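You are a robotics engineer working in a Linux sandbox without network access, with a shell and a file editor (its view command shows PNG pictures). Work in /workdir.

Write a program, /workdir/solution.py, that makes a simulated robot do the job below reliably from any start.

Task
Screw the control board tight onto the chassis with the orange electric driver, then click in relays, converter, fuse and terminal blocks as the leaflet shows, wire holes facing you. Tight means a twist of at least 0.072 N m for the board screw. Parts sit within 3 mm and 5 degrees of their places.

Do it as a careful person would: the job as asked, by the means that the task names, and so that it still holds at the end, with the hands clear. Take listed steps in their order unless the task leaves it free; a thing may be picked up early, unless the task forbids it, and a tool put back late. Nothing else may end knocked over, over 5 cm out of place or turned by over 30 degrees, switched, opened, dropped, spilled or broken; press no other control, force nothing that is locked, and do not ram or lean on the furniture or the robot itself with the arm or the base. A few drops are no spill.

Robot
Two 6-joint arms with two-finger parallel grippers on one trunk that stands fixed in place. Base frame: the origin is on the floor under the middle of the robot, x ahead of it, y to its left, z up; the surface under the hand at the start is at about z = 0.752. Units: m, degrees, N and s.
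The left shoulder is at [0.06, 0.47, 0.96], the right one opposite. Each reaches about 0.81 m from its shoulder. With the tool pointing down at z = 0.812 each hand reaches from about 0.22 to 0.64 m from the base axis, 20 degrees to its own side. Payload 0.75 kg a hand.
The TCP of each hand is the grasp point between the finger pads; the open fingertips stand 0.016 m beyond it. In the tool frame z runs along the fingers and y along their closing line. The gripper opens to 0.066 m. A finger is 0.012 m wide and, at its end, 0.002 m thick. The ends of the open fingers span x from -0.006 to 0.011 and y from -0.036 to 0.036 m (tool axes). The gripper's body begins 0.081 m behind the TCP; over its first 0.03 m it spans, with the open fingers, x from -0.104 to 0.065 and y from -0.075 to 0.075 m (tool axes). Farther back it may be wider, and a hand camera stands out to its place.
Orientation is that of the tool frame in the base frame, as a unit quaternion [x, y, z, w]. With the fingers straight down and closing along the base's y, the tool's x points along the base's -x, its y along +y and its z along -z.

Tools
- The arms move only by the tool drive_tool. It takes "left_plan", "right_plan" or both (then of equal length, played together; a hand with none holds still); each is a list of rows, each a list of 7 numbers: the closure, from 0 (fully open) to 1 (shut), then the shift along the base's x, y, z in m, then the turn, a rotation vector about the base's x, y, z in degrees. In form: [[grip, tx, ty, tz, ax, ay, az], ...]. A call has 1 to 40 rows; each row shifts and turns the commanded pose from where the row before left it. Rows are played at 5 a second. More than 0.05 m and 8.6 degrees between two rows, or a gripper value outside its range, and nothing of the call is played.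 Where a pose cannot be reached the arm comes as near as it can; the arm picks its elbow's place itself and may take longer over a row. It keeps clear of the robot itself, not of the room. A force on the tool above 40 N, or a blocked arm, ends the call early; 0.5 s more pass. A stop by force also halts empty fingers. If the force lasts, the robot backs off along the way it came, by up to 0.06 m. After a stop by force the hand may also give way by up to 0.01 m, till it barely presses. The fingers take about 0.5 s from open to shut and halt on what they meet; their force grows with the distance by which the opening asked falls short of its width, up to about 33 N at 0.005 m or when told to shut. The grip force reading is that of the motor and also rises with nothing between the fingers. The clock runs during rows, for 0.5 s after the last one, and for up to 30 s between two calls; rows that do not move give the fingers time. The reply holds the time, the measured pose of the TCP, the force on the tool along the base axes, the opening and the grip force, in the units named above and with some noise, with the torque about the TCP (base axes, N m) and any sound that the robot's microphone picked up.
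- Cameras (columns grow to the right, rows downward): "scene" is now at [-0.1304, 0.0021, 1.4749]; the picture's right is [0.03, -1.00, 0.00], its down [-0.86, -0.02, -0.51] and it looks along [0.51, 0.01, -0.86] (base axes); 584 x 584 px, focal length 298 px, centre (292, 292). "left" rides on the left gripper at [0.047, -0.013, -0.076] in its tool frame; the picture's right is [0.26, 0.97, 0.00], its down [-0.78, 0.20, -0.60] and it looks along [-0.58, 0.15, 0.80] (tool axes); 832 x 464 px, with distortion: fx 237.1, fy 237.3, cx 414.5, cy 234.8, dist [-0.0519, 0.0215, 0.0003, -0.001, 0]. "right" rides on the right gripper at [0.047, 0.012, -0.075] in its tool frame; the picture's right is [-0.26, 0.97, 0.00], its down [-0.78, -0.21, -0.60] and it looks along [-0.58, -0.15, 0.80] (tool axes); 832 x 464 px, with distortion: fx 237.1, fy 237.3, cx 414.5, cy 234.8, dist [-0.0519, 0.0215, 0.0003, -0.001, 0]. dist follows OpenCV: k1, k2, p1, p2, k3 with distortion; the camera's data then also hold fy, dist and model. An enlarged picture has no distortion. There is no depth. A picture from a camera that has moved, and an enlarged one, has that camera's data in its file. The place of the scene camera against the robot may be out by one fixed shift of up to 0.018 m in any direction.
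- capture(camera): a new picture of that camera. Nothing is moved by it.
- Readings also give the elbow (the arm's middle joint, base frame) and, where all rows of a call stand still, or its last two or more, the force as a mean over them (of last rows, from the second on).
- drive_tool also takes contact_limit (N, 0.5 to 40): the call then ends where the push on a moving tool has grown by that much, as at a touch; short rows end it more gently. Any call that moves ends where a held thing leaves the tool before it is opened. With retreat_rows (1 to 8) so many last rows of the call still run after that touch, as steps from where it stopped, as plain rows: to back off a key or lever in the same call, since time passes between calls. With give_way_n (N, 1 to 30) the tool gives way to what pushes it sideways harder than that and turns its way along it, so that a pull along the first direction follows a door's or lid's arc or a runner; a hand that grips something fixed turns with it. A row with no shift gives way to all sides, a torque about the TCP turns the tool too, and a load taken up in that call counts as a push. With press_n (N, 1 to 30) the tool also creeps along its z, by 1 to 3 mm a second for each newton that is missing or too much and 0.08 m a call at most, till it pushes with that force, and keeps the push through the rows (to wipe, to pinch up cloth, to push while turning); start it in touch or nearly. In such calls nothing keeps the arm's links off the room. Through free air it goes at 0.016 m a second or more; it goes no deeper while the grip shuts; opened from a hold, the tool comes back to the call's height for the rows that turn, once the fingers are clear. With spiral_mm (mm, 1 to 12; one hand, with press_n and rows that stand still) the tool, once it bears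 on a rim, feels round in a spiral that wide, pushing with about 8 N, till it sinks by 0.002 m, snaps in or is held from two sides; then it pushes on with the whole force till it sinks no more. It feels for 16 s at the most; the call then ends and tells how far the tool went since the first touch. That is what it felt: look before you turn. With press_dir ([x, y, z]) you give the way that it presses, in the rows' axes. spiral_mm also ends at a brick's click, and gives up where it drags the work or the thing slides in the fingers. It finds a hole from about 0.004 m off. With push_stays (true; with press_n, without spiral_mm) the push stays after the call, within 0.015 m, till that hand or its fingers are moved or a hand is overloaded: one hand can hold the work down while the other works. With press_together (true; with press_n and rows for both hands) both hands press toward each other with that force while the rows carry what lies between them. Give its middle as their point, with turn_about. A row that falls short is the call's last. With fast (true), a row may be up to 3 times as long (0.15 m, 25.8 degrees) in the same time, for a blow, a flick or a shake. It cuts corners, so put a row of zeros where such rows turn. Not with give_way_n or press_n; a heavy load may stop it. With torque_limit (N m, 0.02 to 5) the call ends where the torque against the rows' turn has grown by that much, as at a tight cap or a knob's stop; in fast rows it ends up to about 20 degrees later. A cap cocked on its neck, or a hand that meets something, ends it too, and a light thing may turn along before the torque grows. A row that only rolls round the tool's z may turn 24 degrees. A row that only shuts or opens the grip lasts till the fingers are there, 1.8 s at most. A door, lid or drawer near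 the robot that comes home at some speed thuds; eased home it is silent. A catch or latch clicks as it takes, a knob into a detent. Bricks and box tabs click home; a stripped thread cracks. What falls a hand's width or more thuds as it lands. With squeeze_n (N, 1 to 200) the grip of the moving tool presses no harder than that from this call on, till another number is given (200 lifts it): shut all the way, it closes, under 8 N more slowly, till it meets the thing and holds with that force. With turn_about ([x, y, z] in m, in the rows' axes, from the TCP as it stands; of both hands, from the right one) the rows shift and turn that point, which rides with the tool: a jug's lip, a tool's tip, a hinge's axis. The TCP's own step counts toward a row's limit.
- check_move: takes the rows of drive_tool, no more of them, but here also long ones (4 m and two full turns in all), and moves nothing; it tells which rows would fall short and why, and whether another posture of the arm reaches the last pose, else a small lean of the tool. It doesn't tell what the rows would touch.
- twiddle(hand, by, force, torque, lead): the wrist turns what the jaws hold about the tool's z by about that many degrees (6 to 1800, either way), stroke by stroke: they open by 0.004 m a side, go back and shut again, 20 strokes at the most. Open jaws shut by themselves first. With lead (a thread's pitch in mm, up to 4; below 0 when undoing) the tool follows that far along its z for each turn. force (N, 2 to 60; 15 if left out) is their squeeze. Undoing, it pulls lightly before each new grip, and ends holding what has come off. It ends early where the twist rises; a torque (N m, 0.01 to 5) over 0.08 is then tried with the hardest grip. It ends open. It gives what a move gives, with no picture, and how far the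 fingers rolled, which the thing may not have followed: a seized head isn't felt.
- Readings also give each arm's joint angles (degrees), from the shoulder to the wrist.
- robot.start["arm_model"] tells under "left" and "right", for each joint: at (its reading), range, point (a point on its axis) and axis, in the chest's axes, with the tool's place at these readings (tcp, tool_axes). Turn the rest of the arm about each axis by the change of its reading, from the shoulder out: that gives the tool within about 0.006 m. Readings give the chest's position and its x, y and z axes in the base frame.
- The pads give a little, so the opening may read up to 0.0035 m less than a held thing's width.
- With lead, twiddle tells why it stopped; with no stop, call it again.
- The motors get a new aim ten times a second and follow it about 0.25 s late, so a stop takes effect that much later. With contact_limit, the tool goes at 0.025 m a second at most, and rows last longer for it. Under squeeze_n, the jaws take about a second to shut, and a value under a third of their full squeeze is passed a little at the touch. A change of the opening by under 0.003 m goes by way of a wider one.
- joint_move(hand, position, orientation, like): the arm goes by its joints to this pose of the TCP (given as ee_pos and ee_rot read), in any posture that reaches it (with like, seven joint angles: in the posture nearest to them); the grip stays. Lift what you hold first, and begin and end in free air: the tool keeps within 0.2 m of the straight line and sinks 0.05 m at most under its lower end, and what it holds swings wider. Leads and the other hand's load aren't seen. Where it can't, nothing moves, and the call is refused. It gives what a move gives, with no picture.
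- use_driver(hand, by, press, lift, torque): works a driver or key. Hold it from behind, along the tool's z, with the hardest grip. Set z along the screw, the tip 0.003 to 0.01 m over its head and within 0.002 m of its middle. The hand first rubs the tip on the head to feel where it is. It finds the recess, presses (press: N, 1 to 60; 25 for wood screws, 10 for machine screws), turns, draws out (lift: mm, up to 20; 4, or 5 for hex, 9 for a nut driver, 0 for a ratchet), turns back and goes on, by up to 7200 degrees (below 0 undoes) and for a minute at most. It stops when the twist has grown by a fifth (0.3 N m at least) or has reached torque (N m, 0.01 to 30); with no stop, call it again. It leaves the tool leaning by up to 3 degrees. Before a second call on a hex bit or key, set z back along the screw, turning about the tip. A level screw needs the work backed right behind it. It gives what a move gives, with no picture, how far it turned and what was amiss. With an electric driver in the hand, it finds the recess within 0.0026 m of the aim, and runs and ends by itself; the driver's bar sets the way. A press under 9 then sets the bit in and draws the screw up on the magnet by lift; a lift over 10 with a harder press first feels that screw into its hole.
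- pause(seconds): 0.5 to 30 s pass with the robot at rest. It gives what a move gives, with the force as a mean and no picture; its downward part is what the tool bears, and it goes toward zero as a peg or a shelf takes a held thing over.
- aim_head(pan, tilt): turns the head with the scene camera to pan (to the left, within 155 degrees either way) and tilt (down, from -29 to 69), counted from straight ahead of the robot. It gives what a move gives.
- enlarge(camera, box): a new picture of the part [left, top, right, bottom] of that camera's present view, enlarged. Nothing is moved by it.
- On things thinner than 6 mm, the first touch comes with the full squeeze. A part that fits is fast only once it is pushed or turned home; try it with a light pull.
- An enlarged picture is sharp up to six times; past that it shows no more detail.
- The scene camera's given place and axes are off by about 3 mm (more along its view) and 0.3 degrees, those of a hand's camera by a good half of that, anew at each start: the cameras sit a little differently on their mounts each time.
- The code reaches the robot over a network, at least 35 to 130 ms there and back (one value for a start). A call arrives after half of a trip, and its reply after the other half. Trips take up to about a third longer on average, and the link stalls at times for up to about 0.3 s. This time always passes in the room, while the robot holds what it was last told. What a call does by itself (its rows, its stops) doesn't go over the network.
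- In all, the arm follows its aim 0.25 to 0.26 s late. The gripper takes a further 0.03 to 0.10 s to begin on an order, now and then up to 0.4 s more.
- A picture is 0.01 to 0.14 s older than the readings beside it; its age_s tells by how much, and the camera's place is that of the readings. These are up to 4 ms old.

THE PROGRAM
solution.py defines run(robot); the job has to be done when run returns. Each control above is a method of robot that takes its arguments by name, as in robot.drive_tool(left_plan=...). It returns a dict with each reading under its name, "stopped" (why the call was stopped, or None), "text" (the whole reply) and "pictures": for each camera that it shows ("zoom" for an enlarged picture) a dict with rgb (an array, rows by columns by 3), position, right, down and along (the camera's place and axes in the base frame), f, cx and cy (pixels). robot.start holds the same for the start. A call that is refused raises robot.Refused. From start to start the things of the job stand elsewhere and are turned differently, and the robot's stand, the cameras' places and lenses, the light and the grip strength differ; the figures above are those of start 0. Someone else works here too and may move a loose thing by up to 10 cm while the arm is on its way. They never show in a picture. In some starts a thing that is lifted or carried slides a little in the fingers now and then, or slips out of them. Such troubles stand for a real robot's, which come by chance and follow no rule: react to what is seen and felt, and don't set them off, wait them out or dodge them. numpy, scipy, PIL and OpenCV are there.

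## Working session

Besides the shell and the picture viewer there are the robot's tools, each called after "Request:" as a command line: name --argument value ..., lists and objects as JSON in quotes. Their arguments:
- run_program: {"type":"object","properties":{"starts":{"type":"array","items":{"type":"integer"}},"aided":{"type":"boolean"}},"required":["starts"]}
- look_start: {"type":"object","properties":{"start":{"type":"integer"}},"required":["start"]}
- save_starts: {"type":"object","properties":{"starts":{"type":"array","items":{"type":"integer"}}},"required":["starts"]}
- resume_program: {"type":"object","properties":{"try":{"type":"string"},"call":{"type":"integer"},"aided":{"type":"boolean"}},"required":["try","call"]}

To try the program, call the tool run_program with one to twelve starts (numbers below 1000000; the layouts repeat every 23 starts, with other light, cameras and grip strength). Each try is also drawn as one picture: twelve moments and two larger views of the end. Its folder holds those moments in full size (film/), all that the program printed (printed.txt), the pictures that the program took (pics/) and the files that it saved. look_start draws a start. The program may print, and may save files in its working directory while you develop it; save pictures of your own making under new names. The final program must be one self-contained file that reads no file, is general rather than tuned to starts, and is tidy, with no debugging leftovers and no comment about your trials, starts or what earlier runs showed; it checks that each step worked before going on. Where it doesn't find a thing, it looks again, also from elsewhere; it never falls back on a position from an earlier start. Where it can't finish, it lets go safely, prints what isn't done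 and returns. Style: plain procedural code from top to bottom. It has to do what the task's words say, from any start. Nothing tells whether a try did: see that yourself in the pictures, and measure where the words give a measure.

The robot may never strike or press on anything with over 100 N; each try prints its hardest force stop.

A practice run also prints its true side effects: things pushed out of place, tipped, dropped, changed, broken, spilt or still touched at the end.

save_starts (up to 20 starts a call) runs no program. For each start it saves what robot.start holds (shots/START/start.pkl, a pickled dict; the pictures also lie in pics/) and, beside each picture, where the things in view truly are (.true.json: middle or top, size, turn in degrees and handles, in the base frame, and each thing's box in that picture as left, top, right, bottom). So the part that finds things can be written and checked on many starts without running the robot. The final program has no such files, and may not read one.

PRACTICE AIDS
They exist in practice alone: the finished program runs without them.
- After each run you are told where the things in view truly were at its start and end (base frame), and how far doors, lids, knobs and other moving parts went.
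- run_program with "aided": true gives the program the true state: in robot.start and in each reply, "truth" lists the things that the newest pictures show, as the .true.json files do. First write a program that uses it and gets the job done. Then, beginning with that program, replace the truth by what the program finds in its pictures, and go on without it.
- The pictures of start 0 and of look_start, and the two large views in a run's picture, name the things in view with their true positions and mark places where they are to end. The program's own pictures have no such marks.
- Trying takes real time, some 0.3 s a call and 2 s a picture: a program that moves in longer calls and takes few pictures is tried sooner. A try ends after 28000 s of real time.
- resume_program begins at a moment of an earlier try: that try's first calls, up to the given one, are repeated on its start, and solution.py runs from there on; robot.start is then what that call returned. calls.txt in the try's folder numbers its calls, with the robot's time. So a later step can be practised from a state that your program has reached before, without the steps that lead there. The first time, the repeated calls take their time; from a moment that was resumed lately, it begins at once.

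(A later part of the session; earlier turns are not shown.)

Request:
run_program --starts '[263,286,255,247,246,248,249,250,251,252,253,254]' --aided true

```text
start 263: the program ran to its end; ended at 1007 s after 722 calls; force stops 0; side effects: none; picture: runs/047_start263/film.png
truly, at the start (base frame, m): control board middle [0.403, 0.302, 0.775], turned -94.0 degrees; board screw middle [0.417, -0.168, 0.75], turned -152.0 degrees; board screw middle [0.338, -0.112, 0.75], turned -47.0 degrees; blue relay middle [0.497, 0.522, 0.757], turned -152.0 degrees; yellow relay middle [0.633, 0.262, 0.761], turned -1.0 degrees; yellow relay middle [0.553, 0.304, 0.761], turned -13.0 degrees; blue relay middle [0.616, 0.382, 0.761], turned -122.0 degrees; white converter middle [0.728, 0.339, 0.749], turned -47.0 degrees; red fuse carrier middle [0.441, 0.484, 0.753], turned -135.0 degrees; grey terminal block middle [0.391, -0.299, 0.751], turned -156.0 degrees; green terminal block middle [0.579, -0.175, 0.751], turned 159.0 degrees; orange terminal block middle [0.548, -0.262, 0.751], turned -28.0 degrees; control chassis middle [0.48, 0.0, 0.765], turned -90.0 degrees; relay tray middle [0.585, 0.32, 0.744], turned -90.0 degrees; electric cross screwdriver middle [0.624, -0.288, 0.899], turned -90.0 degrees; terminal tray middle [0.465, -0.32, 0.744], turned -90.0 degrees
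truly, at the end (base frame, m): control board middle [0.479, -0.001, 0.785], turned -90.0 degrees; board screw middle [0.543, -0.1, 0.766], turned 47.0 degrees; board screw middle [0.417, -0.1, 0.766], turned -143.0 degrees; blue relay middle [0.527, -0.057, 0.792], turned -90.0 degrees; yellow relay middle [0.527, 0.018, 0.792], turned -90.0 degrees; yellow relay middle [0.527, -0.02, 0.792], turned -90.0 degrees; blue relay middle [0.527, 0.056, 0.792], turned -90.0 degrees; white converter middle [0.477, 0.057, 0.784], turned -90.0 degrees; red fuse carrier middle [0.477, -0.056, 0.787], turned -90.0 degrees; grey terminal block middle [0.422, -0.007, 0.786], turned -90.0 degrees; green terminal block middle [0.422, 0.047, 0.786], turned -90.0 degrees; orange terminal block middle [0.422, -0.053, 0.786], turned -90.0 degrees
truly, parts that move: way bar (green end pushed in: it drives in; red: o slides from -5 (shut) to 5 (open) mm: 5 at the start, 5 to 5 on the way, 5 at the end; electric cross screwdriver shaft turns from 0 (shut) to 360 (open) degrees: -0 at the start, -11826.4 to -0 on the way, -11826.2 at the end
done 23 of 23

start 286: the program ran to its end; ended at 948 s after 708 calls; force stops 0; side effects: none; picture: runs/047_start286/film.png
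truly, at the start (base frame, m): control board middle [0.403, 0.302, 0.775], turned -94.0 degrees; board screw middle [0.417, -0.168, 0.75], turned -152.0 degrees; board screw middle [0.404, -0.309, 0.743], turned -96.0 degrees; board screw middle [0.338, -0.112, 0.75], turned -47.0 degrees; blue relay middle [0.497, 0.522, 0.757], turned -152.0 degrees; yellow relay middle [0.633, 0.262, 0.761], turned -1.0 degrees; yellow relay middle [0.553, 0.304, 0.761], turned -13.0 degrees; blue relay middle [0.616, 0.382, 0.761], turned -122.0 degrees; white converter middle [0.728, 0.34, 0.749], turned -47.0 degrees; red fuse carrier middle [0.441, 0.484, 0.753], turned -135.0 degrees; grey terminal block middle [0.391, -0.299, 0.751], turned -156.0 degrees; green terminal block middle [0.579, -0.174, 0.751], turned 159.0 degrees; orange terminal block middle [0.548, -0.262, 0.751], turned -28.0 degrees; control chassis middle [0.48, 0.0, 0.765], turned -90.0 degrees; electric cross screwdriver middle [0.624, -0.287, 0.899], turned -90.0 degrees; terminal tray middle [0.465, -0.32, 0.744], turned -90.0 degrees
truly, at the end (base frame, m): control board middle [0.48, 0.001, 0.785], turned -90.0 degrees; board screw middle [0.543, -0.099, 0.766], turned 56.0 degrees; board screw middle [0.417, -0.099, 0.766], turned 169.0 degrees; board screw middle [0.543, 0.101, 0.766], turned -122.0 degrees; blue relay middle [0.528, -0.055, 0.792], turned -90.0 degrees; yellow relay middle [0.528, 0.02, 0.792], turned -91.0 degrees; yellow relay middle [0.528, -0.018, 0.792], turned -90.0 degrees; blue relay middle [0.528, 0.057, 0.792], turned -90.0 degrees; white converter middle [0.478, 0.059, 0.784], turned -90.0 degrees; red fuse carrier middle [0.478, -0.054, 0.788], turned -90.0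 degrees; grey terminal block middle [0.423, -0.005, 0.786], turned -90.0 degrees; green terminal block middle [0.423, 0.049, 0.786], turned -91.0 degrees; orange terminal block middle [0.423, -0.051, 0.786], turned -90.0 degrees
truly, parts that move: way bar (green end pushed in: it drives in; red: o slides from -5 (shut) to 5 (open) mm: 5 at the start, 5 to 5 on the way, 5 at the end; electric cross screwdriver shaft turns from 0 (shut) to 360 (open) degrees: -0 at the start, -11068.3 to -0 on the way, -11068.3 at the end
done 23 of 23

start 255: the program ran to its end; ended at 1184 s after 802 calls; force stops 0; side effects: none; picture: runs/047_start255/film.png
truly, at the start (base frame, m): control board middle [0.351, 0.364, 0.775], turned -96.0 degrees; board screw middle [0.389, -0.276, 0.747], turned 98.0 degrees; board screw middle [0.262, -0.013, 0.75], turned 18.0 degrees; board screw middle [0.574, -0.071, 0.75], turned -171.0 degrees; blue relay middle [0.57, 0.473, 0.761], turned 161.0 degrees; yellow relay middle [0.51, 0.415, 0.761], turned 158.0 degrees; yellow relay middle [0.566, 0.252, 0.757], turned 103.0 degrees; blue relay middle [0.597, -0.001, 0.757], turned -41.0 degrees; white converter middle [0.425, 0.638, 0.749], turned -74.0 degrees; red fuse carrier middle [0.605, 0.174, 0.753], turned 163.0 degrees; grey terminal block middle [0.302, -0.048, 0.751], turned 101.0 degrees; green terminal block middle [0.296, -0.378, 0.751], turned 133.0 degrees; orange terminal block middle [0.359, -0.106, 0.751], turned -35.0 degrees; control chassis middle [0.43, 0.1, 0.765], turned -90.0 degrees; electric cross screwdriver middle [0.574, -0.188, 0.899], turned -90.0 degrees; way bar (green end pushed in: it drives in; red: o middle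 [0.569, -0.188, 0.848], slid to 0.005 (shut -0.005, open 0.005)
truly, at the end (base frame, m): control board middle [0.43, 0.1, 0.785], turned -90.0 degrees; blue relay middle [0.478, 0.156, 0.792], turned -90.0 degrees; yellow relay middle [0.478, 0.119, 0.792], turned -90.0 degrees; yellow relay middle [0.478, 0.082, 0.792], turned -90.0 degrees; blue relay middle [0.477, 0.044, 0.792], turned -90.0 degrees; white converter middle [0.428, 0.158, 0.784], turned -90.0 degrees; red fuse carrier middle [0.428, 0.045, 0.787], turned -90.0 degrees; grey terminal block middle [0.373, 0.095, 0.786], turned -90.0 degrees; green terminal block middle [0.373, 0.149, 0.786], turned -90.0 degrees; orange terminal block middle [0.373, 0.049, 0.786], turned -90.0 degrees; board rest middle [0.351, 0.364, 0.75], turned -96.0 degrees
truly, parts that move: way bar (green end pushed in: it drives in; red: o slides from -5 (shut) to 5 (open) mm: 5 at the start, 5 to 5 on the way, 5 at the end; electric cross screwdriver shaft turns from 0 (shut) to 360 (open) degrees: -0 at the start, -12363.2 to -0 on the way, -12363.2 at the end
done 23 of 23
While trying to seat the board: the board doesn't lie flat on its posts
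While trying to seat the board: the board has left the left hand

start 247: the program ran to its end; ended at 1130 s after 796 calls; force stops 0; side effects: none; picture: runs/047_start247/film.png
truly, at the start (base frame, m): control board middle [0.401, 0.355, 0.775], turned -75.0 degrees; board screw middle [0.356, -0.368, 0.75], turned -115.0 degrees; board screw middle [0.541, -0.235, 0.75], turned 124.0 degrees; blue relay middle [0.631, 0.078, 0.757], turned 20.0 degrees; yellow relay middle [0.602, 0.299, 0.761], turned 173.0 degrees; yellow relay middle [0.459, 0.557, 0.757], turned -83.0 degrees; blue relay middle [0.612, 0.55, 0.757], turned 130.0 degrees; white converter middle [0.58, 0.386, 0.753], turned 98.0 degrees; red fuse carrier middle [0.637, 0.18, 0.753], turned -104.0 degrees; grey terminal block middle [0.633, 0.031, 0.751], turned 113.0 degrees; green terminal block middle [0.548, -0.329, 0.751], turned -142.0 degrees; orange terminal block middle [0.315, -0.309, 0.751], turned 104.0 degrees; control chassis middle [0.48, 0.05, 0.765], turned -90.0 degrees; terminal tray middle [0.456, -0.279, 0.744], turned -93.0 degrees; electric cross screwdriver middle [0.624, -0.238, 0.899], turned -90.0 degrees; way bar (green end pushed in: it drives in; red: o middle [0.619, -0.238, 0.848], slid to 0.005 (shut -0.005, open 0.005)
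truly, at the end (base frame, m): control board middle [0.48, 0.05, 0.785], turned -90.0 degrees; board screw middle [0.543, -0.05, 0.766], turned -31.0 degrees; board screw middle [0.417, -0.05, 0.766], turned 18.0 degrees; blue relay middle [0.528, -0.005, 0.792], turned -90.0 degrees; yellow relay middle [0.528, 0.031, 0.792], turned -89.0 degrees; yellow relay middle [0.528, 0.07, 0.792], turned -90.0 degrees; blue relay middle [0.528, 0.107, 0.792], turned -90.0 degrees; white converter middle [0.478, 0.108, 0.784], turned -90.0 degrees; red fuse carrier middle [0.478, -0.005, 0.787], turned -90.0 degrees; grey terminal block middle [0.423, 0.045, 0.786], turned -90.0 degrees; green terminal block middle [0.423, 0.099, 0.786], turned -90.0 degrees; orange terminal block middle [0.423, -0.001, 0.786], turned -90.0 degrees
truly, parts that move: way bar (green end pushed in: it drives in; red: o slides from -5 (shut) to 5 (open) mm: 5 at the start, 5 to 5 on the way, 5 at the end; electric cross screwdriver shaft turns from 0 (shut) to 360 (open) degrees: -0 at the start, -12673.8 to -0 on the way, -12673.8 at the end
done 23 of 23

start 246: the program ran to its end; ended at 1000 s after 704 calls; force stops 0; side effects: none; picture: runs/047_start246/film.png
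truly, at the start (base frame, m): control board middle [0.389, 0.288, 0.775], turned -81.0 degrees; board screw middle [0.445, -0.286, 0.754], turned -20.0 degrees; board screw middle [0.318, -0.195, 0.75], turned -44.0 degrees; board screw middle [0.304, -0.084, 0.75], turned -172.0 degrees; blue relay middle [0.424, 0.461, 0.757], turned 113.0 degrees; yellow relay middle [0.612, 0.125, 0.757], turned -172.0 degrees; yellow relay middle [0.708, 0.395, 0.757], turned 157.0 degrees; blue relay middle [0.708, 0.255, 0.757], turned 122.0 degrees; white converter middle [0.568, 0.354, 0.753], turned 142.0 degrees; red fuse carrier middle [0.612, -0.037, 0.753], turned 91.0 degrees; grey terminal block middle [0.42, -0.171, 0.751], turned 32.0 degrees; green terminal block middle [0.543, -0.311, 0.751], turned 169.0 degrees; orange terminal block middle [0.317, -0.369, 0.751], turned -138.0 degrees; control chassis middle [0.48, 0.0, 0.765], turned -90.0 degrees; relay tray middle [0.577, 0.31, 0.744], turned -89.0 degrees; electric cross screwdriver middle [0.624, -0.288, 0.899], turned -90.0 degrees
truly, at the end (base frame, m): control board middle [0.48, 0.0, 0.785], turned -90.0 degrees; board screw middle [0.417, 0.1, 0.766], turned -154.0 degrees; blue relay middle [0.528, 0.056, 0.792], turned -90.0 degrees; yellow relay middle [0.527, 0.019, 0.792], turned -90.0 degrees; yellow relay middle [0.528, -0.018, 0.792], turned -90.0 degrees; blue relay middle [0.528, -0.056, 0.792], turned -90.0 degrees; white converter middle [0.478, 0.058, 0.784], turned -90.0 degrees; red fuse carrier middle [0.478, -0.054, 0.787], turned -90.0 degrees; grey terminal block middle [0.423, -0.006, 0.786], turned -90.0 degrees; green terminal block middle [0.423, 0.048, 0.786], turned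 -90.0 degrees; orange terminal block middle [0.423, -0.052, 0.786], turned -90.0 degrees
truly, parts that move: way bar (green end pushed in: it drives in; red: o slides from -5 (shut) to 5 (open) mm: 5 at the start, 5 to 5 on the way, 5 at the end; electric cross screwdriver shaft turns from 0 (shut) to 360 (open) degrees: -0 at the start, -11397.5 to -0 on the way, -11397.5 at the end
done 23 of 23

start 248: the program ran to its end; ended at 1052 s after 798 calls; force stops 0; side effects: none; picture: runs/047_start248/film.png
truly, at the start (base frame, m): control board middle [0.357, 0.31, 0.775], turned -78.0 degrees; board screw middle [0.455, -0.438, 0.75], turned -149.0 degrees; board screw middle [0.539, -0.178, 0.75], turned 35.0 degrees; board screw middle [0.48, -0.265, 0.75], turned 180.0 degrees; board screw middle [0.299, -0.399, 0.75], turned -24.0 degrees; blue relay middle [0.273, 0.139, 0.757], turned 0.0 degrees; yellow relay middle [0.566, 0.247, 0.761], turned 24.0 degrees; yellow relay middle [0.594, 0.503, 0.757], turned 14.0 degrees; blue relay middle [0.707, 0.292, 0.757], turned -68.0 degrees; white converter middle [0.582, 0.092, 0.749], turned -163.0 degrees; red fuse carrier middle [0.609, -0.008, 0.753], turned -74.0 degrees; grey terminal block middle [0.498, -0.33, 0.751], turned -60.0 degrees; green terminal block middle [0.573, -0.104, 0.751], turned 68.0 degrees; orange terminal block middle [0.503, -0.409, 0.751], turned 66.0 degrees; control chassis middle [0.43, 0.0, 0.765], turned -90.0 degrees; electric cross screwdriver middle [0.574, -0.288, 0.899], turned -90.0 degrees
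truly, at the end (base frame, m): control board middle [0.43, 0.0, 0.785], turned -90.0 degrees; board screw middle [0.493, 0.1, 0.766], turned 48.0 degrees; board screw middle [0.367, -0.1, 0.766], turned 17.0 degrees; blue relay middle [0.478, 0.056, 0.792], turned -90.0 degrees; yellow relay middle [0.478, -0.019, 0.792], turned -90.0 degrees; yellow relay middle [0.478, 0.019, 0.792], turned -90.0 degrees; blue relay middle [0.478, -0.056, 0.792], turned -90.0 degrees; white converter middle [0.428, 0.058, 0.784], turned -90.0 degrees; red fuse carrier middle [0.428, -0.055, 0.787], turned -89.0 degrees; grey terminal block middle [0.373, -0.006, 0.786], turned -89.0 degrees; green terminal block middle [0.373, 0.048, 0.786], turned -90.0 degrees; orange terminal block middle [0.373, -0.052, 0.786], turned -89.0 degrees
truly, parts that move: way bar (green end pushed in: it drives in; red: o slides from -5 (shut) to 5 (open) mm: 5 at the start, 5 to 5 on the way, 5 at the end; electric cross screwdriver shaft turns from 0 (shut) to 360 (open) degrees: -0 at the start, -10918 to -0 on the way, -10918 at the end
done 23 of 23
While trying to set a screw at (-63, -100): the screw doesn't go down its hole
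While trying to click in the blue relay at (48.3, 56.3): the blue relay isn't where it was seen

start 249: the program ran to its end; ended at 999 s after 700 calls; force stops 1, the hardest at 40 N; side effects: none; picture: runs/047_start249/film.png
truly, at the start (base frame, m): control board middle [0.413, 0.45, 0.775], turned -87.0 degrees; board screw middle [0.354, -0.049, 0.75], turned -52.0 degrees; board screw middle [0.355, -0.016, 0.75], turned -103.0 degrees; board screw middle [0.421, -0.109, 0.75], turned 180.0 degrees; board screw middle [0.571, -0.069, 0.75], turned 171.0 degrees; blue relay middle [0.523, 0.645, 0.757], turned -32.0 degrees; yellow relay middle [0.736, 0.394, 0.757], turned -145.0 degrees; yellow relay middle [0.605, 0.417, 0.761], turned -122.0 degrees; blue relay middle [0.559, 0.511, 0.761], turned -47.0 degrees; white converter middle [0.642, 0.196, 0.749], turned 131.0 degrees; red fuse carrier middle [0.339, 0.17, 0.753], turned -140.0 degrees; grey terminal block middle [0.357, -0.276, 0.751], turned -72.0 degrees; green terminal block middle [0.48, -0.387, 0.751], turned 179.0 degrees; orange terminal block middle [0.546, -0.338, 0.751], turned 41.0 degrees; relay tray middle [0.585, 0.42, 0.744], turned -90.0 degrees; control chassis middle [0.48, 0.1, 0.765], turned -90.0 degrees
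truly, at the end (base frame, m): control board middle [0.479, 0.099, 0.785], turned -90.0 degrees; board screw middle [0.417, 0.0, 0.766], turned 59.0 degrees; blue relay middle [0.527, 0.156, 0.792], turned -90.0 degrees; yellow relay middle [0.527, 0.081, 0.792], turned -90.0 degrees; yellow relay middle [0.527, 0.118, 0.792], turned -90.0 degrees; blue relay middle [0.527, 0.043, 0.792], turned -91.0 degrees; white converter middle [0.477, 0.157, 0.784], turned -90.0 degrees; red fuse carrier middle [0.477, 0.044, 0.788], turned -89.0 degrees; grey terminal block middle [0.422, 0.093, 0.786], turned -90.0 degrees; green terminal block middle [0.422, 0.147, 0.786], turned -91.0 degrees; orange terminal block middle [0.422, 0.047, 0.786], turned -90.0 degrees; board rest middle [0.413, 0.45, 0.75], turned -87.0 degrees
truly, parts that move: way bar (green end pushed in: it drives in; red: o slides from -5 (shut) to 5 (open) mm: 5 at the start, 5 to 5 on the way, 5 at the end; electric cross screwdriver shaft turns from 0 (shut) to 360 (open) degrees: -0 at the start, -12942.7 to -0 on the way, -12942.7 at the end
done 23 of 23

start 250: the program ran to its end; ended at 960 s after 699 calls; force stops 0; side effects: none; picture: runs/047_start250/film.png
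truly, at the start (base frame, m): control board middle [0.421, 0.313, 0.775], turned -91.0 degrees; board screw middle [0.395, -0.387, 0.75], turned 137.0 degrees; board screw middle [0.298, -0.28, 0.75], turned 43.0 degrees; board screw middle [0.527, -0.282, 0.75], turned 41.0 degrees; blue relay middle [0.604, 0.402, 0.761], turned 92.0 degrees; yellow relay middle [0.614, 0.22, 0.761], turned -138.0 degrees; yellow relay middle [0.597, 0.534, 0.757], turned 5.0 degrees; blue relay middle [0.754, 0.329, 0.757], turned 103.0 degrees; white converter middle [0.681, 0.448, 0.749], turned 61.0 degrees; red fuse carrier middle [0.574, 0.173, 0.753], turned -43.0 degrees; grey terminal block middle [0.351, -0.116, 0.751], turned -123.0 degrees; green terminal block middle [0.396, -0.313, 0.751], turned 176.0 degrees; orange terminal block middle [0.364, -0.163, 0.751], turned 155.0 degrees; control chassis middle [0.48, 0.0, 0.765], turned -90.0 degrees; electric cross screwdriver middle [0.624, -0.288, 0.899], turned -90.0 degrees; terminal tray middle [0.465, -0.32, 0.744], turned -90.0 degrees
truly, at the end (base frame, m): control board middle [0.479, 0.0, 0.785], turned -90.0 degrees; board screw middle [0.417, -0.1, 0.766], turned 82.0 degrees; board screw middle [0.543, -0.1, 0.766], turned -91.0 degrees; blue relay middle [0.527, 0.056, 0.793], turned -90.0 degrees; yellow relay middle [0.527, 0.019, 0.792], turned -90.0 degrees; yellow relay middle [0.527, -0.019, 0.792], turned -90.0 degrees; blue relay middle [0.527, -0.056, 0.792], turned -90.0 degrees; white converter middle [0.477, 0.058, 0.784], turned -90.0 degrees; red fuse carrier middle [0.477, -0.055, 0.787], turned -89.0 degrees; grey terminal block middle [0.422, -0.006, 0.786], turned -90.0 degrees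; green terminal block middle [0.422, 0.048, 0.786], turned -91.0 degrees; orange terminal block middle [0.422, -0.052, 0.786], turned -90.0 degrees
truly, parts that move: way bar (green end pushed in: it drives in; red: o slides from -5 (shut) to 5 (open) mm: 5 at the start, 5 to 5 on the way, 5 at the end; electric cross screwdriver shaft turns from 0 (shut) to 360 (open) degrees: -0 at the start, -12961.4 to -0 on the way, -12961.4 at the end
done 23 of 23

start 251: the program ran to its end; ended at 976 s after 692 calls; force stops 0; side effects: none; picture: runs/047_start251/film.png
truly, at the start (base frame, m): control board middle [0.347, 0.181, 0.775], turned -92.0 degrees; board screw middle [0.556, -0.222, 0.75], turned 173.0 degrees; board screw middle [0.287, -0.614, 0.75], turned -37.0 degrees; board screw middle [0.29, -0.283, 0.75], turned -136.0 degrees; board screw middle [0.483, -0.327, 0.75], turned -36.0 degrees; blue relay middle [0.56, -0.045, 0.757], turned 179.0 degrees; yellow relay middle [0.616, -0.146, 0.757], turned -172.0 degrees; yellow relay middle [0.588, 0.307, 0.757], turned -172.0 degrees; blue relay middle [0.633, 0.08, 0.757], turned 7.0 degrees; white converter middle [0.499, 0.2, 0.753], turned -34.0 degrees; red fuse carrier middle [0.292, -0.017, 0.753], turned 6.0 degrees; grey terminal block middle [0.274, -0.511, 0.751], turned -12.0 degrees; green terminal block middle [0.61, -0.248, 0.751], turned -33.0 degrees; orange terminal block middle [0.341, -0.538, 0.751], turned 129.0 degrees; control chassis middle [0.43, -0.15, 0.765], turned -90.0 degrees; electric cross screwdriver middle [0.574, -0.437, 0.899], turned -90.0 degrees
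truly, at the end (base frame, m): control board middle [0.43, -0.15, 0.785], turned -90.0 degrees; board screw middle [0.367, -0.05, 0.766], turned 144.0 degrees; board screw middle [0.493, -0.25, 0.766], turned -102.0 degrees; blue relay middle [0.478, -0.094, 0.792], turned -90.0 degrees; yellow relay middle [0.478, -0.131, 0.792], turned -90.0 degrees; yellow relay middle [0.478, -0.169, 0.792], turned -89.0 degrees; blue relay middle [0.478, -0.206, 0.792], turned -90.0 degrees; white converter middle [0.428, -0.092, 0.784], turned -90.0 degrees; red fuse carrier middle [0.428, -0.205, 0.787], turned -90.0 degrees; grey terminal block middle [0.373, -0.156, 0.786], turned -90.0 degrees; green terminal block middle [0.373, -0.102, 0.786], turned -90.0 degrees; orange terminal block middle [0.373, -0.202, 0.786], turned -89.0 degrees; cross screwdriver middle [0.575, -0.524, 0.841], turned -90.0 degrees; electric cross screwdriver middle [0.576, -0.44, 0.899], turned -90.0 degrees; terminal tray middle [0.415, -0.47, 0.744], turned -90.0 degrees; way bar (green end pushed in: it drives in; red: o middle [0.571, -0.439, 0.848], slid to 0.005 (shut -0.005, open 0.005)
truly, parts that move: way bar (green end pushed in: it drives in; red: o slides from -5 (shut) to 5 (open) mm: 5 at the start, 5 to 5 on the way, 5 at the end; electric cross screwdriver shaft turns from 0 (shut) to 360 (open) degrees: -0 at the start, -11121.3 to -0 on the way, -11121.1 at the end
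done 23 of 23
While trying to click in the orange terminal block at (-57, -52.2): the orange terminal block isn't where it was seen

start 252: the program ran to its end; ended at 956 s after 681 calls; force stops 0; side effects: none; picture: runs/047_start252/film.png
truly, at the start (base frame, m): control board middle [0.418, 0.306, 0.775], turned -93.0 degrees; board screw middle [0.308, -0.248, 0.75], turned -52.0 degrees; board screw middle [0.482, -0.173, 0.75], turned -24.0 degrees; blue relay middle [0.327, 0.135, 0.757], turned 115.0 degrees; yellow relay middle [0.609, 0.337, 0.761], turned 84.0 degrees; yellow relay middle [0.604, 0.405, 0.761], turned -68.0 degrees; blue relay middle [0.746, 0.246, 0.757], turned -147.0 degrees; white converter middle [0.705, 0.384, 0.749], turned 56.0 degrees; red fuse carrier middle [0.323, -0.008, 0.753], turned 6.0 degrees; grey terminal block middle [0.338, -0.385, 0.751], turned -14.0 degrees; green terminal block middle [0.631, -0.164, 0.751], turned 154.0 degrees; orange terminal block middle [0.475, -0.394, 0.755], turned 4.0 degrees; control chassis middle [0.48, 0.0, 0.765], turned -90.0 degrees; relay tray middle [0.588, 0.308, 0.744], turned -89.0 degrees; electric cross screwdriver middle [0.624, -0.288, 0.899], turned -90.0 degrees; terminal tray middle [0.452, -0.342, 0.744], turned -94.0 degrees
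truly, at the end (base frame, m): control board middle [0.48, 0.0, 0.785], turned -90.0 degrees; board screw middle [0.417, -0.1, 0.766], turned 139.0 degrees; board screw middle [0.417, 0.1, 0.766], turned -164.0 degrees; blue relay middle [0.527, 0.056, 0.792], turned -90.0 degrees; yellow relay middle [0.528, -0.019, 0.792], turned -89.0 degrees; yellow relay middle [0.528, 0.019, 0.792], turned -90.0 degrees; blue relay middle [0.528, -0.056, 0.792], turned -90.0 degrees; white converter middle [0.477, 0.058, 0.784], turned -90.0 degrees; red fuse carrier middle [0.478, -0.055, 0.787], turned -90.0 degrees; grey terminal block middle [0.423, -0.006, 0.786], turned -90.0 degrees; green terminal block middle [0.422, 0.048, 0.786], turned -91.0 degrees; orange terminal block middle [0.423, -0.052, 0.786], turned -90.0 degrees
truly, parts that move: way bar (green end pushed in: it drives in; red: o slides from -5 (shut) to 5 (open) mm: 5 at the start, 5 to 5 on the way, 5 at the end; electric cross screwdriver shaft turns from 0 (shut) to 360 (open) degrees: -0 at the start, -11395.9 to -0 on the way, -11395.9 at the end
done 23 of 23

start 253: the program ran to its end; ended at 1138 s after 837 calls; force stops 0; side effects: none; picture: runs/047_start253/film.png
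truly, at the start (base frame, m): control board middle [0.374, 0.239, 0.775], turned -86.0 degrees; board screw middle [0.313, -0.168, 0.75], turned 0.0 degrees; board screw middle [0.329, -0.235, 0.75], turned 98.0 degrees; blue relay middle [0.425, 0.432, 0.757], turned 49.0 degrees; yellow relay middle [0.588, 0.327, 0.761], turned -63.0 degrees; yellow relay middle [0.499, 0.501, 0.757], turned -95.0 degrees; blue relay middle [0.273, -0.005, 0.757], turned 63.0 degrees; white converter middle [0.594, 0.108, 0.749], turned 131.0 degrees; red fuse carrier middle [0.702, 0.248, 0.753], turned -32.0 degrees; grey terminal block middle [0.561, -0.081, 0.751], turned -171.0 degrees; green terminal block middle [0.376, -0.221, 0.751], turned 4.0 degrees; orange terminal block middle [0.589, -0.192, 0.751], turned -65.0 degrees; control chassis middle [0.43, -0.05, 0.765], turned -90.0 degrees; relay tray middle [0.55, 0.295, 0.744], turned -89.0 degrees; electric cross screwdriver middle [0.574, -0.338, 0.899], turned -90.0 degrees; way bar (green end pushed in: it drives in; red: o middle [0.569, -0.338, 0.848], slid to 0.005 (shut -0.005, open 0.005)
truly, at the end (base frame, m): control board middle [0.429, -0.051, 0.785], turned -90.0 degrees; board screw middle [0.367, -0.15, 0.766], turned -55.0 degrees; blue relay middle [0.477, 0.006, 0.792], turned -90.0 degrees; yellow relay middle [0.477, -0.069, 0.792], turned -90.0 degrees; yellow relay middle [0.477, -0.031, 0.792], turned -90.0 degrees; blue relay middle [0.477, -0.106, 0.792], turned -90.0 degrees; white converter middle [0.427, 0.007, 0.784], turned -90.0 degrees; red fuse carrier middle [0.427, -0.106, 0.787], turned -90.0 degrees; grey terminal block middle [0.372, -0.057, 0.786], turned -90.0 degrees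; green terminal block middle [0.372, -0.003, 0.786], turned -90.0 degrees; orange terminal block middle [0.372, -0.103, 0.786], turned -90.0 degrees; cross screwdriver middle [0.575, -0.424, 0.841], turned -90.0 degrees
truly, parts that move: way bar (green end pushed in: it drives in; red: o slides from -5 (shut) to 5 (open) mm: 5 at the start, 5 to 5 on the way, 5 at the end; electric cross screwdriver shaft turns from 0 (shut) to 360 (open) degrees: -0 at the start, -18836.3 to -0 on the way, -18836.2 at the end
done 23 of 23
While trying to tighten the screw at (63, 100): the screw doesn't get tight
While trying to tighten the screw at (63, 100): the right arm was stopped on its way
While trying to tighten the screw at (63, 100): the right arm was stopped on its way

start 254: the program ran to its end; ended at 1118 s after 780 calls; force stops 0; side effects: none; picture: runs/047_start254/film.png
truly, at the start (base frame, m): control board middle [0.448, 0.295, 0.775], turned -102.0 degrees; board screw middle [0.377, -0.092, 0.75], turned 133.0 degrees; board screw middle [0.458, -0.408, 0.75], turned 139.0 degrees; board screw middle [0.368, 0.063, 0.75], turned 137.0 degrees; board screw middle [0.44, -0.443, 0.75], turned 134.0 degrees; blue relay middle [0.688, 0.117, 0.757], turned 98.0 degrees; yellow relay middle [0.398, 0.012, 0.757], turned -17.0 degrees; yellow relay middle [0.75, 0.306, 0.757], turned -28.0 degrees; blue relay middle [0.614, 0.486, 0.757], turned 141.0 degrees; white converter middle [0.626, 0.346, 0.753], turned 25.0 degrees; red fuse carrier middle [0.535, 0.497, 0.753], turned 112.0 degrees; grey terminal block middle [0.45, -0.237, 0.751], turned -22.0 degrees; green terminal block middle [0.507, -0.213, 0.755], turned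 -118.0 degrees; orange terminal block middle [0.366, -0.14, 0.751], turned 171.0 degrees; control chassis middle [0.53, 0.0, 0.765], turned -90.0 degrees; relay tray middle [0.635, 0.32, 0.744], turned -90.0 degrees
truly, at the end (base frame, m): control board middle [0.529, 0.0, 0.785], turned -90.0 degrees; board screw middle [0.592, 0.1, 0.766], turned 66.0 degrees; board screw middle [0.466, 0.1, 0.766], turned 21.0 degrees; blue relay middle [0.577, -0.056, 0.792], turned -90.0 degrees; yellow relay middle [0.577, 0.019, 0.792], turned -91.0 degrees; yellow relay middle [0.577, -0.019, 0.792], turned -89.0 degrees; blue relay middle [0.577, 0.056, 0.792], turned -90.0 degrees; white converter middle [0.527, 0.058, 0.784], turned -90.0 degrees; red fuse carrier middle [0.528, -0.055, 0.787], turned -90.0 degrees; grey terminal block middle [0.472, -0.006, 0.786], turned -90.0 degrees; green terminal block middle [0.472, 0.048, 0.786], turned -90.0 degrees; orange terminal block middle [0.472, -0.052, 0.786], turned -90.0 degrees
truly, parts that move: way bar (green end pushed in: it drives in; red: o slides from -5 (shut) to 5 (open) mm: 5 at the start, 5 to 5 on the way, 5 at the end; electric cross screwdriver shaft turns from 0 (shut) to 360 (open) degrees: -12506.1 at the start, -12506.1 to -12506.1 on the way, -12506.1 at the end
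done 23 of 23
```

```bash
cd /workdir && cp -r src /tmp/src_047 && grep -n "While\|tight\|stopped\|STOP\|meeting\|bar \|offered\|driver plan" runs/047_start253/out.txt | cut -c1-220; cat o.sh
```

```text
289:[202] STEP 9 tighten the screw at (-63, -100)
290:[202] driver plan right 2.76 [0.  0.  0.2] 45 [np.float64(0.4), np.float64(0.3), np.float64(0.3), np.float64(0.3)]
350:The screw at (-63, -100) is tight: it twists back with 0.35 N m.
352:[243] STEP 10 tighten the screw at (63, -100)
476:The screw at (63, -100) is tight: it twists back with 0.44 N m.
478:[322] STEP 11 tighten the screw at (-63, 100)
524:The screw at (-63, 100) is tight: it twists back with 0.18 N m.
526:[354] STEP 12 tighten the screw at (63, 100)
665:While trying to tighten the screw at (63, 100): the screw doesn't get tight
668:[449] meeting 1.13 [0.28 0.   0.81] 15 [0.   0.   0.11] [-0.03 -1.   -0.08]
669:   # 451 drive_tool {'stopped': 'stopped in row 27 (right hand): the arm was blocked; the commanded pose is now the measured one', 'stopped in row 27 (right hand)': 'the arm was blocked; the commanded pose is now the
671:While trying to tighten the screw at (63, 100): the right arm was stopped on its way
674:[453] meeting 1.13 [0.28 0.   0.81] 15 [0.   0.   0.11] [-0.03 -1.   -0.08]
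675:   # 455 drive_tool {'stopped': 'stopped in row 20 (right hand): the arm was blocked; the commanded pose is now the measured one', 'stopped in row 20 (right hand)': 'the arm was blocked; the commanded pose is now the
677:While trying to tighten the screw at (63, 100): the right arm was stopped on its way
679:[456] meeting 1.13 [0.28 0.   0.81] 15 [0.   0.   0.11] [-0.03 -1.   -0.08]
685:[464] offered 98 0.76 [-0.38  0.38 -0.76  0.   -0.34  0.04]
686:[464] bar [ 1.13  0.08  1.08 -0.72]
727:[494] driver plan right 1.53 [0.   0.   0.17] 65 [np.float64(0.9)]
764:The screw at (63, 100) is tight: it twists back with 0.24 N m.
#!/bin/bash
# o.sh run from to [extra exclude]
grep -v -E "  try |glide miss|^\[[0-9]+\] (pin|stock|marks|sight|saved over${4:+|$4})" runs/$1/out.txt | awk -v a="$2" -v b="$3" '{ if (match($0,/^\[[0-9]+\]/)) n=substr($0,2,RLENGTH-2)+0; if (n>=a && n<=b) print }' | sed -E 's/\[ +/[/g; s/ +/ /g' | cut -c1-200
```

```bash
cd /workdir && cat src/f_move.py
```

```text
# ------------------------------------------------------------------ moving

class Trouble(Exception):
    """A step didn't work."""


def burden(arm):
    return WEIGHTS.get(arm["load"]["kind"], 0) if arm["load"] else 0


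def strength_left(arm, q, weight):
    """What the shoulder has left to rise with; at zero it can only just hold the arm out."""
    return 1.4 - gravity_levers(arm, q)[1] * (1 + 0.09 * weight)


def lag(arm, q, way):
    """How far the soft joints come to rest from their aim after turning that way (-1 to 1)."""
    load = gravity_levers(arm, q)
    sag = load * [0, 1.25, 0.9, 0.3, 0.3, 0] + arm["bias"][0] - burden(arm) * jacobian(arm, q)[2] / JOINT_STIFFNESS
    friction = [0.14, 0.2, 0.1, 0.1, 0.1, 0.12] + np.abs(load) * [0, 0.55, 0, 0, 0, 0] + arm["bias"][1]
    return sag - friction * way


def learn_lag(arm, wanted, way):
    miss = np.clip(arm["q"] - wanted, -1, 1) * np.abs(way)
    arm["bias"] = np.clip(arm["bias"] + [0.2 * miss, -0.15 * miss * way], [[-1], [-0.1]], [[1], [0.6]])


def play(job, arm, aims, grips=None, **options):
    """Send joint aims to the arm as rows of drive_tool."""
    grips = [arm["grip"]] * len(aims) if grips is None else grips
    aims = np.clip(aims, JOINT_LOW - JOINT_RESERVE, JOINT_HIGH + JOINT_RESERVE)
    for first in range(0, len(aims), 40):
        rows = []
        for aim, grip in zip(aims[first:first + 40], grips[first:]):
            step = twist_between(chain(arm, arm["aim"])[0], chain(arm, aim)[0]).round(9)
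            rows.append([float(grip), *step[:3].tolist(), *np.degrees(step[3:]).tolist()])
            arm["aim"], arm["grip"] = np.array(aim), grip
        reply = take_readings(job, job["robot"].drive_tool(**{arm["name"] + "_plan": rows}, **options))
        job["heard"] += str(reply.get("heard") or "")
        if reply["stopped"] or "out of reach" in reply["text"] or np.abs(arm["q"] - arm["aim"]).max() > 14:
            note("out of step", arm["name"], arm["q"], arm["aim"])  # DEV
            take_readings(job, job["robot"].pause(seconds=0.5))
            arm["aim"], arm["in step"] = arm["q"] - lag(arm, arm["q"], 0), False
            break
    for each in job["arms"]:
        if each["load"] and each["opening"] < 2 * MM:
            lost, each["load"] = each["load"], None
            lose(job, lost, hand_frame(each)[:3, 3])
            raise Trouble("the " + lost["kind"] + " has left the " + each["name"] + " hand")
    return reply


def check_free(arm, reply):
    """Make sure that a move through free air met nothing."""
    if reply["stopped"] and "left the tool" not in reply["stopped"]:
        raise Trouble("the " + arm["name"] + " arm was stopped on its way")


def paced(arm, aims, speed):
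    """Rows that lead smoothly from the first of these aims through the others; speed is in m/s."""
    fine = [aims[0]]
    for a, b in zip(aims, aims[1:]):
        fine.extend(np.linspace(a, b, int(np.abs(b - a).max() / 3) + 2)[1:])
    frames, turns = [chain(arm, q)[0] for q in fine], np.diff(fine, axis=0)
    steps = np.array([twist_between(a, b) for a, b in zip(frames, frames[1:])])
    spare = np.array([strength_left(arm, q, burden(arm)) for q in fine[1:]])
    seconds = np.max([norm(steps[:, :3]) / speed, 0.3 * norm(steps[:, 3:]) / speed, np.abs(turns).max(1) / 50,
                      -turns[:, 1] / np.maximum(40 * spare, 1.5)], 0)
    clock = np.r_[0, np.cumsum(seconds + 1e-9)]
    count = int(clock[-1] / 0.2) + 1
    pace = np.r_[0.5, np.ones(count - 1), 0.5] if clock[-1] * speed > 0.02 else np.ones(count)
    times = np.cumsum(pace) / pace.sum() * clock[-1]
    return list(np.array([np.interp(times, clock, column) for column in np.transpose(fine)]).T)


def get_in_step(job, arm, aim=None):
    """Tell the arm by its joints to be where it is, or at an aim close by, so that its aim is known exactly."""
    aim = np.clip(arm["q"] - lag(arm, arm["q"], 0) if aim is None else aim, JOINT_LOW, JOINT_HIGH)
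    tool = chain(arm, aim)[0]
    try:
        take_readings(job, job["robot"].joint_move(
            hand=arm["name"], position=tool[:3, 3].tolist(), like=np.insert(aim * arm["signs"], 2, 0).tolist(),
            orientation=Rotation.from_matrix(tool[:3, :3]).as_quat().tolist()))
        arm["aim"], arm["in step"] = aim, True
    except job["robot"].Refused as refusal:
        print("The", arm["name"], "arm goes on from its reading:", refusal)


def line_joints(arm, q, goal):
    """Postures along the straight way to the goal frame, or None."""
    start, route = hand_frame(arm, q), [q]
    twist = twist_between(start, goal)
    count = int(max(norm(twist[:3]) / 0.012, norm(twist[3:]) / 0.05)) + 1
    for share in np.arange(1, count + 1) / count:
        q = joints_for(arm, nudged(start, twist * share), q)
        if q is None or np.abs(q - route[-1]).max() > 25:
            return None
        route.append(q)
    return route


def glide(job, arm, goal, speed=0.05, learn=True, **options):
    """Move the hand along a straight line."""
    route = line_joints(arm, arm["q"], goal)
    if route is None:
        raise Trouble("the " + arm["name"] + " hand doesn't reach")
    ways = np.tanh(np.diff(route, axis=0) / 0.05)
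    aims = [q - lag(arm, q, way) for q, way in zip(route, [ways[0], *ways])]
    rows = paced(arm, [arm["aim"], aims[0]], 0.15) + paced(arm, aims, speed)
    reply = play(job, arm, rows + rows[-1:], **options)
    if learn and arm["in step"]:
        learn_lag(arm, route[-1], ways[-1])
    note("glide miss", twist_between(goal, hand_frame(arm)) / spread(1, 1), arm["force"])  # DEV
    return reply


def settle(job, arm, goal, within):
    """Glide to the goal, and draw each joint on by what it lacks if the hand comes to rest too far from it."""
    if not arm["in step"]:
        get_in_step(job, arm)
    check_free(arm, glide(job, arm, goal))
    for _ in range(3):
        miss = (hand_frame(arm) - goal)[:3, 3]
        if norm(miss * [1, 1, 0.6]) < within:
            break
        if arm["force"] @ unit(miss) > 11:
            raise Trouble("something is in the way of the " + arm["name"] + " hand")
        q = joints_for(arm, goal, arm["q"])
        way = np.tanh((q - arm["q"]) / 0.05)
        lead, least = arm["aim"] - arm["q"], -lag(arm, q, 0.7 * way)
        aim = q + np.where((least - lead) * way > 0, least, lead)
        check_free(arm, play(job, arm, paced(arm, [arm["aim"], aim], 0.1)))
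        note("settle miss", twist_between(goal, hand_frame(arm)) / spread(1, 1), arm["force"])  # DEV


def push(job, arm, goal, force, rest=1, stir=0.0):
    """Move to the goal, or till something is in the way, and bear down there with about this force; with stir, the
    aim then goes twice round a circle of that radius."""
    q, deeper = (joints_for(arm, shifted(goal, -Z * depth), arm["q"], -2) for depth in (0, 2 * MM))
    if q is None or deeper is None:
        raise Trouble("the " + arm["name"] + " hand doesn't reach")
    way = np.tanh((deeper - arm["q"]) / 0.05)
    tip = chain(arm, q)[0] @ (arm["hold"] if arm["load"] else np.eye(4))
    start, end = arm["q"] - lag(arm, arm["q"], way), q - lag(arm, q, way)
    beyond = end - force * jacobian(arm, q, tip[:3, 3])[2] / JOINT_STIFFNESS
    rows = paced(arm, [arm["aim"], start], 0.15) + paced(arm, [start, end], 0.02) + paced(arm, [end, beyond], 0.04)
    sideways = np.degrees(np.linalg.pinv(jacobian(arm, q), 0.02)[:, :3])
    rows += [beyond + sideways @ turn(Z, angle)[:, 0] * stir for angle in range(0, 720, 60) if stir]
    reply = play(job, arm, rows + [beyond] * rest)
    note("push", force, twist_between(goal, hand_frame(arm), tip[:3, 3]) / spread(1, 1), arm["force"])  # DEV
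    return reply


def set_opening(job, arm, width):
    play(job, arm, [arm["aim"]], [float(np.clip(1 - width / 0.066, 0, 1))])


def skin(solids, step):
    """Points all over the solids."""
    points = [np.zeros((0, 3))]
    for centre, half in solids:
        grid = np.stack(np.meshgrid(*(np.linspace(-1, 1, int(2 * h / step) + 2) for h in half)), -1).reshape(-1, 3)
        points.append(carry(centre, grid[np.abs(grid).max(1) == 1] * half))
    return np.vstack(points)


def distances(points, obstacles):
    """From each of the packed solids to each point; below zero inside."""
    centres, halves = obstacles
    beyond = np.abs((points - centres[:, None, :3, 3]) @ centres[:, :3, :3]) - halves[:, None]
    return norm(np.maximum(beyond, 0)) + np.minimum(beyond.max(-1), 0)


def gap(points, obstacles):
    """The least distance between points and packed solids, up to 4 cm."""
    middle = points.mean(0, keepdims=True)
    near = distances(middle, obstacles)[:, 0] < norm(points - middle).max() + 0.04
    return distances(points, (obstacles[0][near], obstacles[1][near])).min(initial=0.04)


def hand_shape(arm, opening, load=()):
    """Groups of points in the tool frame, each with the room that it needs beyond the fingers'."""
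    fingers = finger_outline(opening, mm(0, 4, 9, 15, 22, 30, 40, 52, 70))
    fingers = np.concatenate([fingers, (fingers[:, ::2] + fingers[:, 1::2]) / 2], 1).reshape(-1, 3)
    if "skin" not in arm:
        arm["skin"] = [(skin([box], 0.012), 3 * MM) for box in gripper_solids(arm)]
    return [(fingers, 0)] + arm["skin"] + ([(skin(load, 0.015), 0)] if load else [])


def present_shape(arm):
    return hand_shape(arm, arm["opening"], placed(arm["load"]["model"]["solids"], arm["hold"]) if arm["load"] else ())


def clearance(arm, q, shape, obstacles):
    hand, joints = hand_frame(arm, q), chain(arm, q)[2]
    forearm = gap(np.linspace(joints[2], joints[3], 10), (obstacles[0], obstacles[1] + 0.05))
    return min(forearm, *(gap(carry(hand, points), obstacles) - room for points, room in shape))


def obstacles_for(job, arm=None, but=()):
    """The things on the bench, packed; for an arm, the other arm and its load as well."""
    solids = solids_of(standing(job, but))
    if arm:
        other = other_arm(job, arm)
        solids += arm_solids(other) + ([] if any(other["load"] is thing for thing in but) else load_solids(other))
    return packed(solids)


def raised(arm, q, height, fold=0):
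    """The posture with the hand about that much higher and, by fold degrees of the elbow, nearer."""
    angle = np.degrees(height / max(norm(chain(arm, q)[2][3, :2] - arm["shoulder"][:2]), 0.3))
    fold = np.clip(135 - q[2], 0, fold)
    wrist = (angle - fold / 2) * np.cos(np.radians(q[3]))
    return np.clip(q + [0, -angle - fold / 2, fold, 0, wrist, 0], JOINT_LOW, JOINT_HIGH)


def drawn_in(arm, q):
    """The posture with the elbow folded and the hand tipped up to keep its height, which relieves the shoulder."""
    axes = chain(arm, q)[0][:3, :3]
    axes = turn(unit(np.cross(axes[:, 2], Z)), 32) @ axes
    wrist = chain(arm, q + [0, -1.5, 20, 0, 0, 0])[2][3]
    return np.clip(ideal_joints(arm, pose(wrist + axes[:, 2] * HAND, axes), q), JOINT_LOW + 5, JOINT_HIGH - 5)


def route_room(arm, route, shape, obstacles, enough):
    """By how much a route keeps more room than it should; gives up below enough."""
    postures = np.array(route[:1] + paced(arm, route, 0.1))
    points = np.array([chain(arm, q)[0][:3, 3] for q in postures])
    gone = np.r_[0, np.cumsum(norm(np.diff(points, axis=0)))]
    first, last = (clearance(arm, q, shape, obstacles) for q in (route[0], route[-1]))
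    wanted = np.minimum(0.022, np.minimum(first + 0.12 * gone, last + 0.12 * (gone[-1] - gone)) - 3 * MM)
    room = 1.0
    for i in np.argsort(np.arange(len(postures)) * 0.618 % 1):
        room = min(room, clearance(arm, postures[i], shape, obstacles) - wanted[i])
        if room < enough:
            break
    return room


def find_route(job, arm, goal):
    shape, obstacles, outsets = present_shape(arm), obstacles_for(job, arm), [[arm["q"]]]
    if strength_left(arm, arm["q"], burden(arm)) < min(0.08, strength_left(arm, goal, burden(arm)) - 0.03):
        outsets.insert(0, [arm["q"], drawn_in(arm, arm["q"])])
    best, best_room = None, -0.008
    for outset in outsets:
        ends = [(q, hand_frame(arm, q)[2, 3]) for q in (outset[-1], goal)]
        for extra, fold in [(None, 0), (0.01, 0), (0.04, 0), (0.08, 0), (0.03, 40), (0.14, 0), (0.08, 70), (0.22, 0),
                            (0.2, 50), (0.3, 20)]:
            over = [raised(arm, q, max(ends[0][1], ends[1][1]) + extra - z, fold) for q, z in ends if extra]
            room = route_room(arm, outset + over + [goal], shape, obstacles, best_room)
            if room > best_room:
                best, best_room = outset + over + [goal], room
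            if room > 0:
                return best
    return best


def travel(job, arm, goal, opening=0.066):
    """Move through free air to a posture; the other arm makes way if it has to. Empty fingers go to the opening."""
    if not arm["in step"]:
        get_in_step(job, arm)
    if not arm["load"]:
        arm["grip"], arm["opening"] = 1 - opening / 0.066, max(opening, arm["opening"])
    other = other_arm(job, arm)
    movable = not other["load"] and not is_parked(other) and goal is not arm["park"]
    crowded = movable and clearance(arm, goal, present_shape(arm), packed(arm_solids(other))) < 0.025
    route = None if crowded else find_route(job, arm, goal)
    if route is None and movable:
        park(job, other)
        route = find_route(job, arm, goal)
    if route is None:
        raise Trouble("there is no free way for the " + arm["name"] + " arm")
    way = np.tanh((route[-1] - route[-2]) / 0.05)
    aims = [arm["aim"]] + [q - lag(arm, q, 0) for q in route[1:-1]] + [goal - lag(arm, goal, way)]
    rows = paced(arm, aims, 0.13 if burden(arm) else 0.2)
    check_free(arm, play(job, arm, rows + rows[-1:]))
    if not arm["in step"]:
        # Rows may end where the wrist is straight; a move by the joints gets past that.
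        rows = rows[np.abs(rows - arm["q"]).max(1).argmin() + 2:] + rows[-1:]
        get_in_step(job, arm, rows[0])
        check_free(arm, play(job, arm, rows))
    if np.abs(arm["q"] - goal).max() > 10:
        raise Trouble("the " + arm["name"] + " arm doesn't get to where it is sent")


def is_parked(arm):
    return np.abs(arm["q"] - arm["park"]).max() < 5


def park(job, arm):
    if not is_parked(arm):
        travel(job, arm, arm["park"])


def pointing(arm, point, tilt=0, spin=0):
    """A tool frame at the point: fingers down, tilted away from the shoulder, camera on the shoulder's side."""
    out = point - arm["shoulder"]
    return pose(point, turn(Z, np.degrees(np.arctan2(out[1], out[0])) + spin) @ turn(Y, 180 - tilt))


def sees(arm, q, points, blockers):
    """Whether the hand's camera has a clear view of the points in this posture."""
    hand = hand_frame(arm, q)
    camera = hand @ arm["mount"]
    local = carry(inverse(camera), points)
    framed = np.all(np.abs(local[:, :2]) < local[:, 2:] * [0.8, 0.6]) and local[:, 2].max() < 0.42
    return framed and not hidden(camera[:3, 3], points, blockers + placed(finger_solids(0.066), hand)).any()


def viewpoint(job, arm, point, reach, slopes, spins=(0, 25, -25, 50, -50), suits=None):
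    """A posture in which the camera has the point between the open fingers, looking down by one of the slopes."""
    shape, obstacles = hand_shape(arm, 0.066), obstacles_for(job, arm)
    eye = arm["mount"][:3, 3]
    for slope in slopes:
        for spin in spins:
            for distance in (reach, 1.3 * reach):
                frame = pointing(arm, point, 66 - slope, spin) @ pose(-eye - unit(Z * 0.03 - eye) * distance)
                q = joints_for(arm, frame, spare=1)
                if q is not None and abs(q[4]) > 12 and clearance(arm, q, shape, obstacles) > 0.028:
                    if suits is None or suits(q):
                        return q
    return None
```

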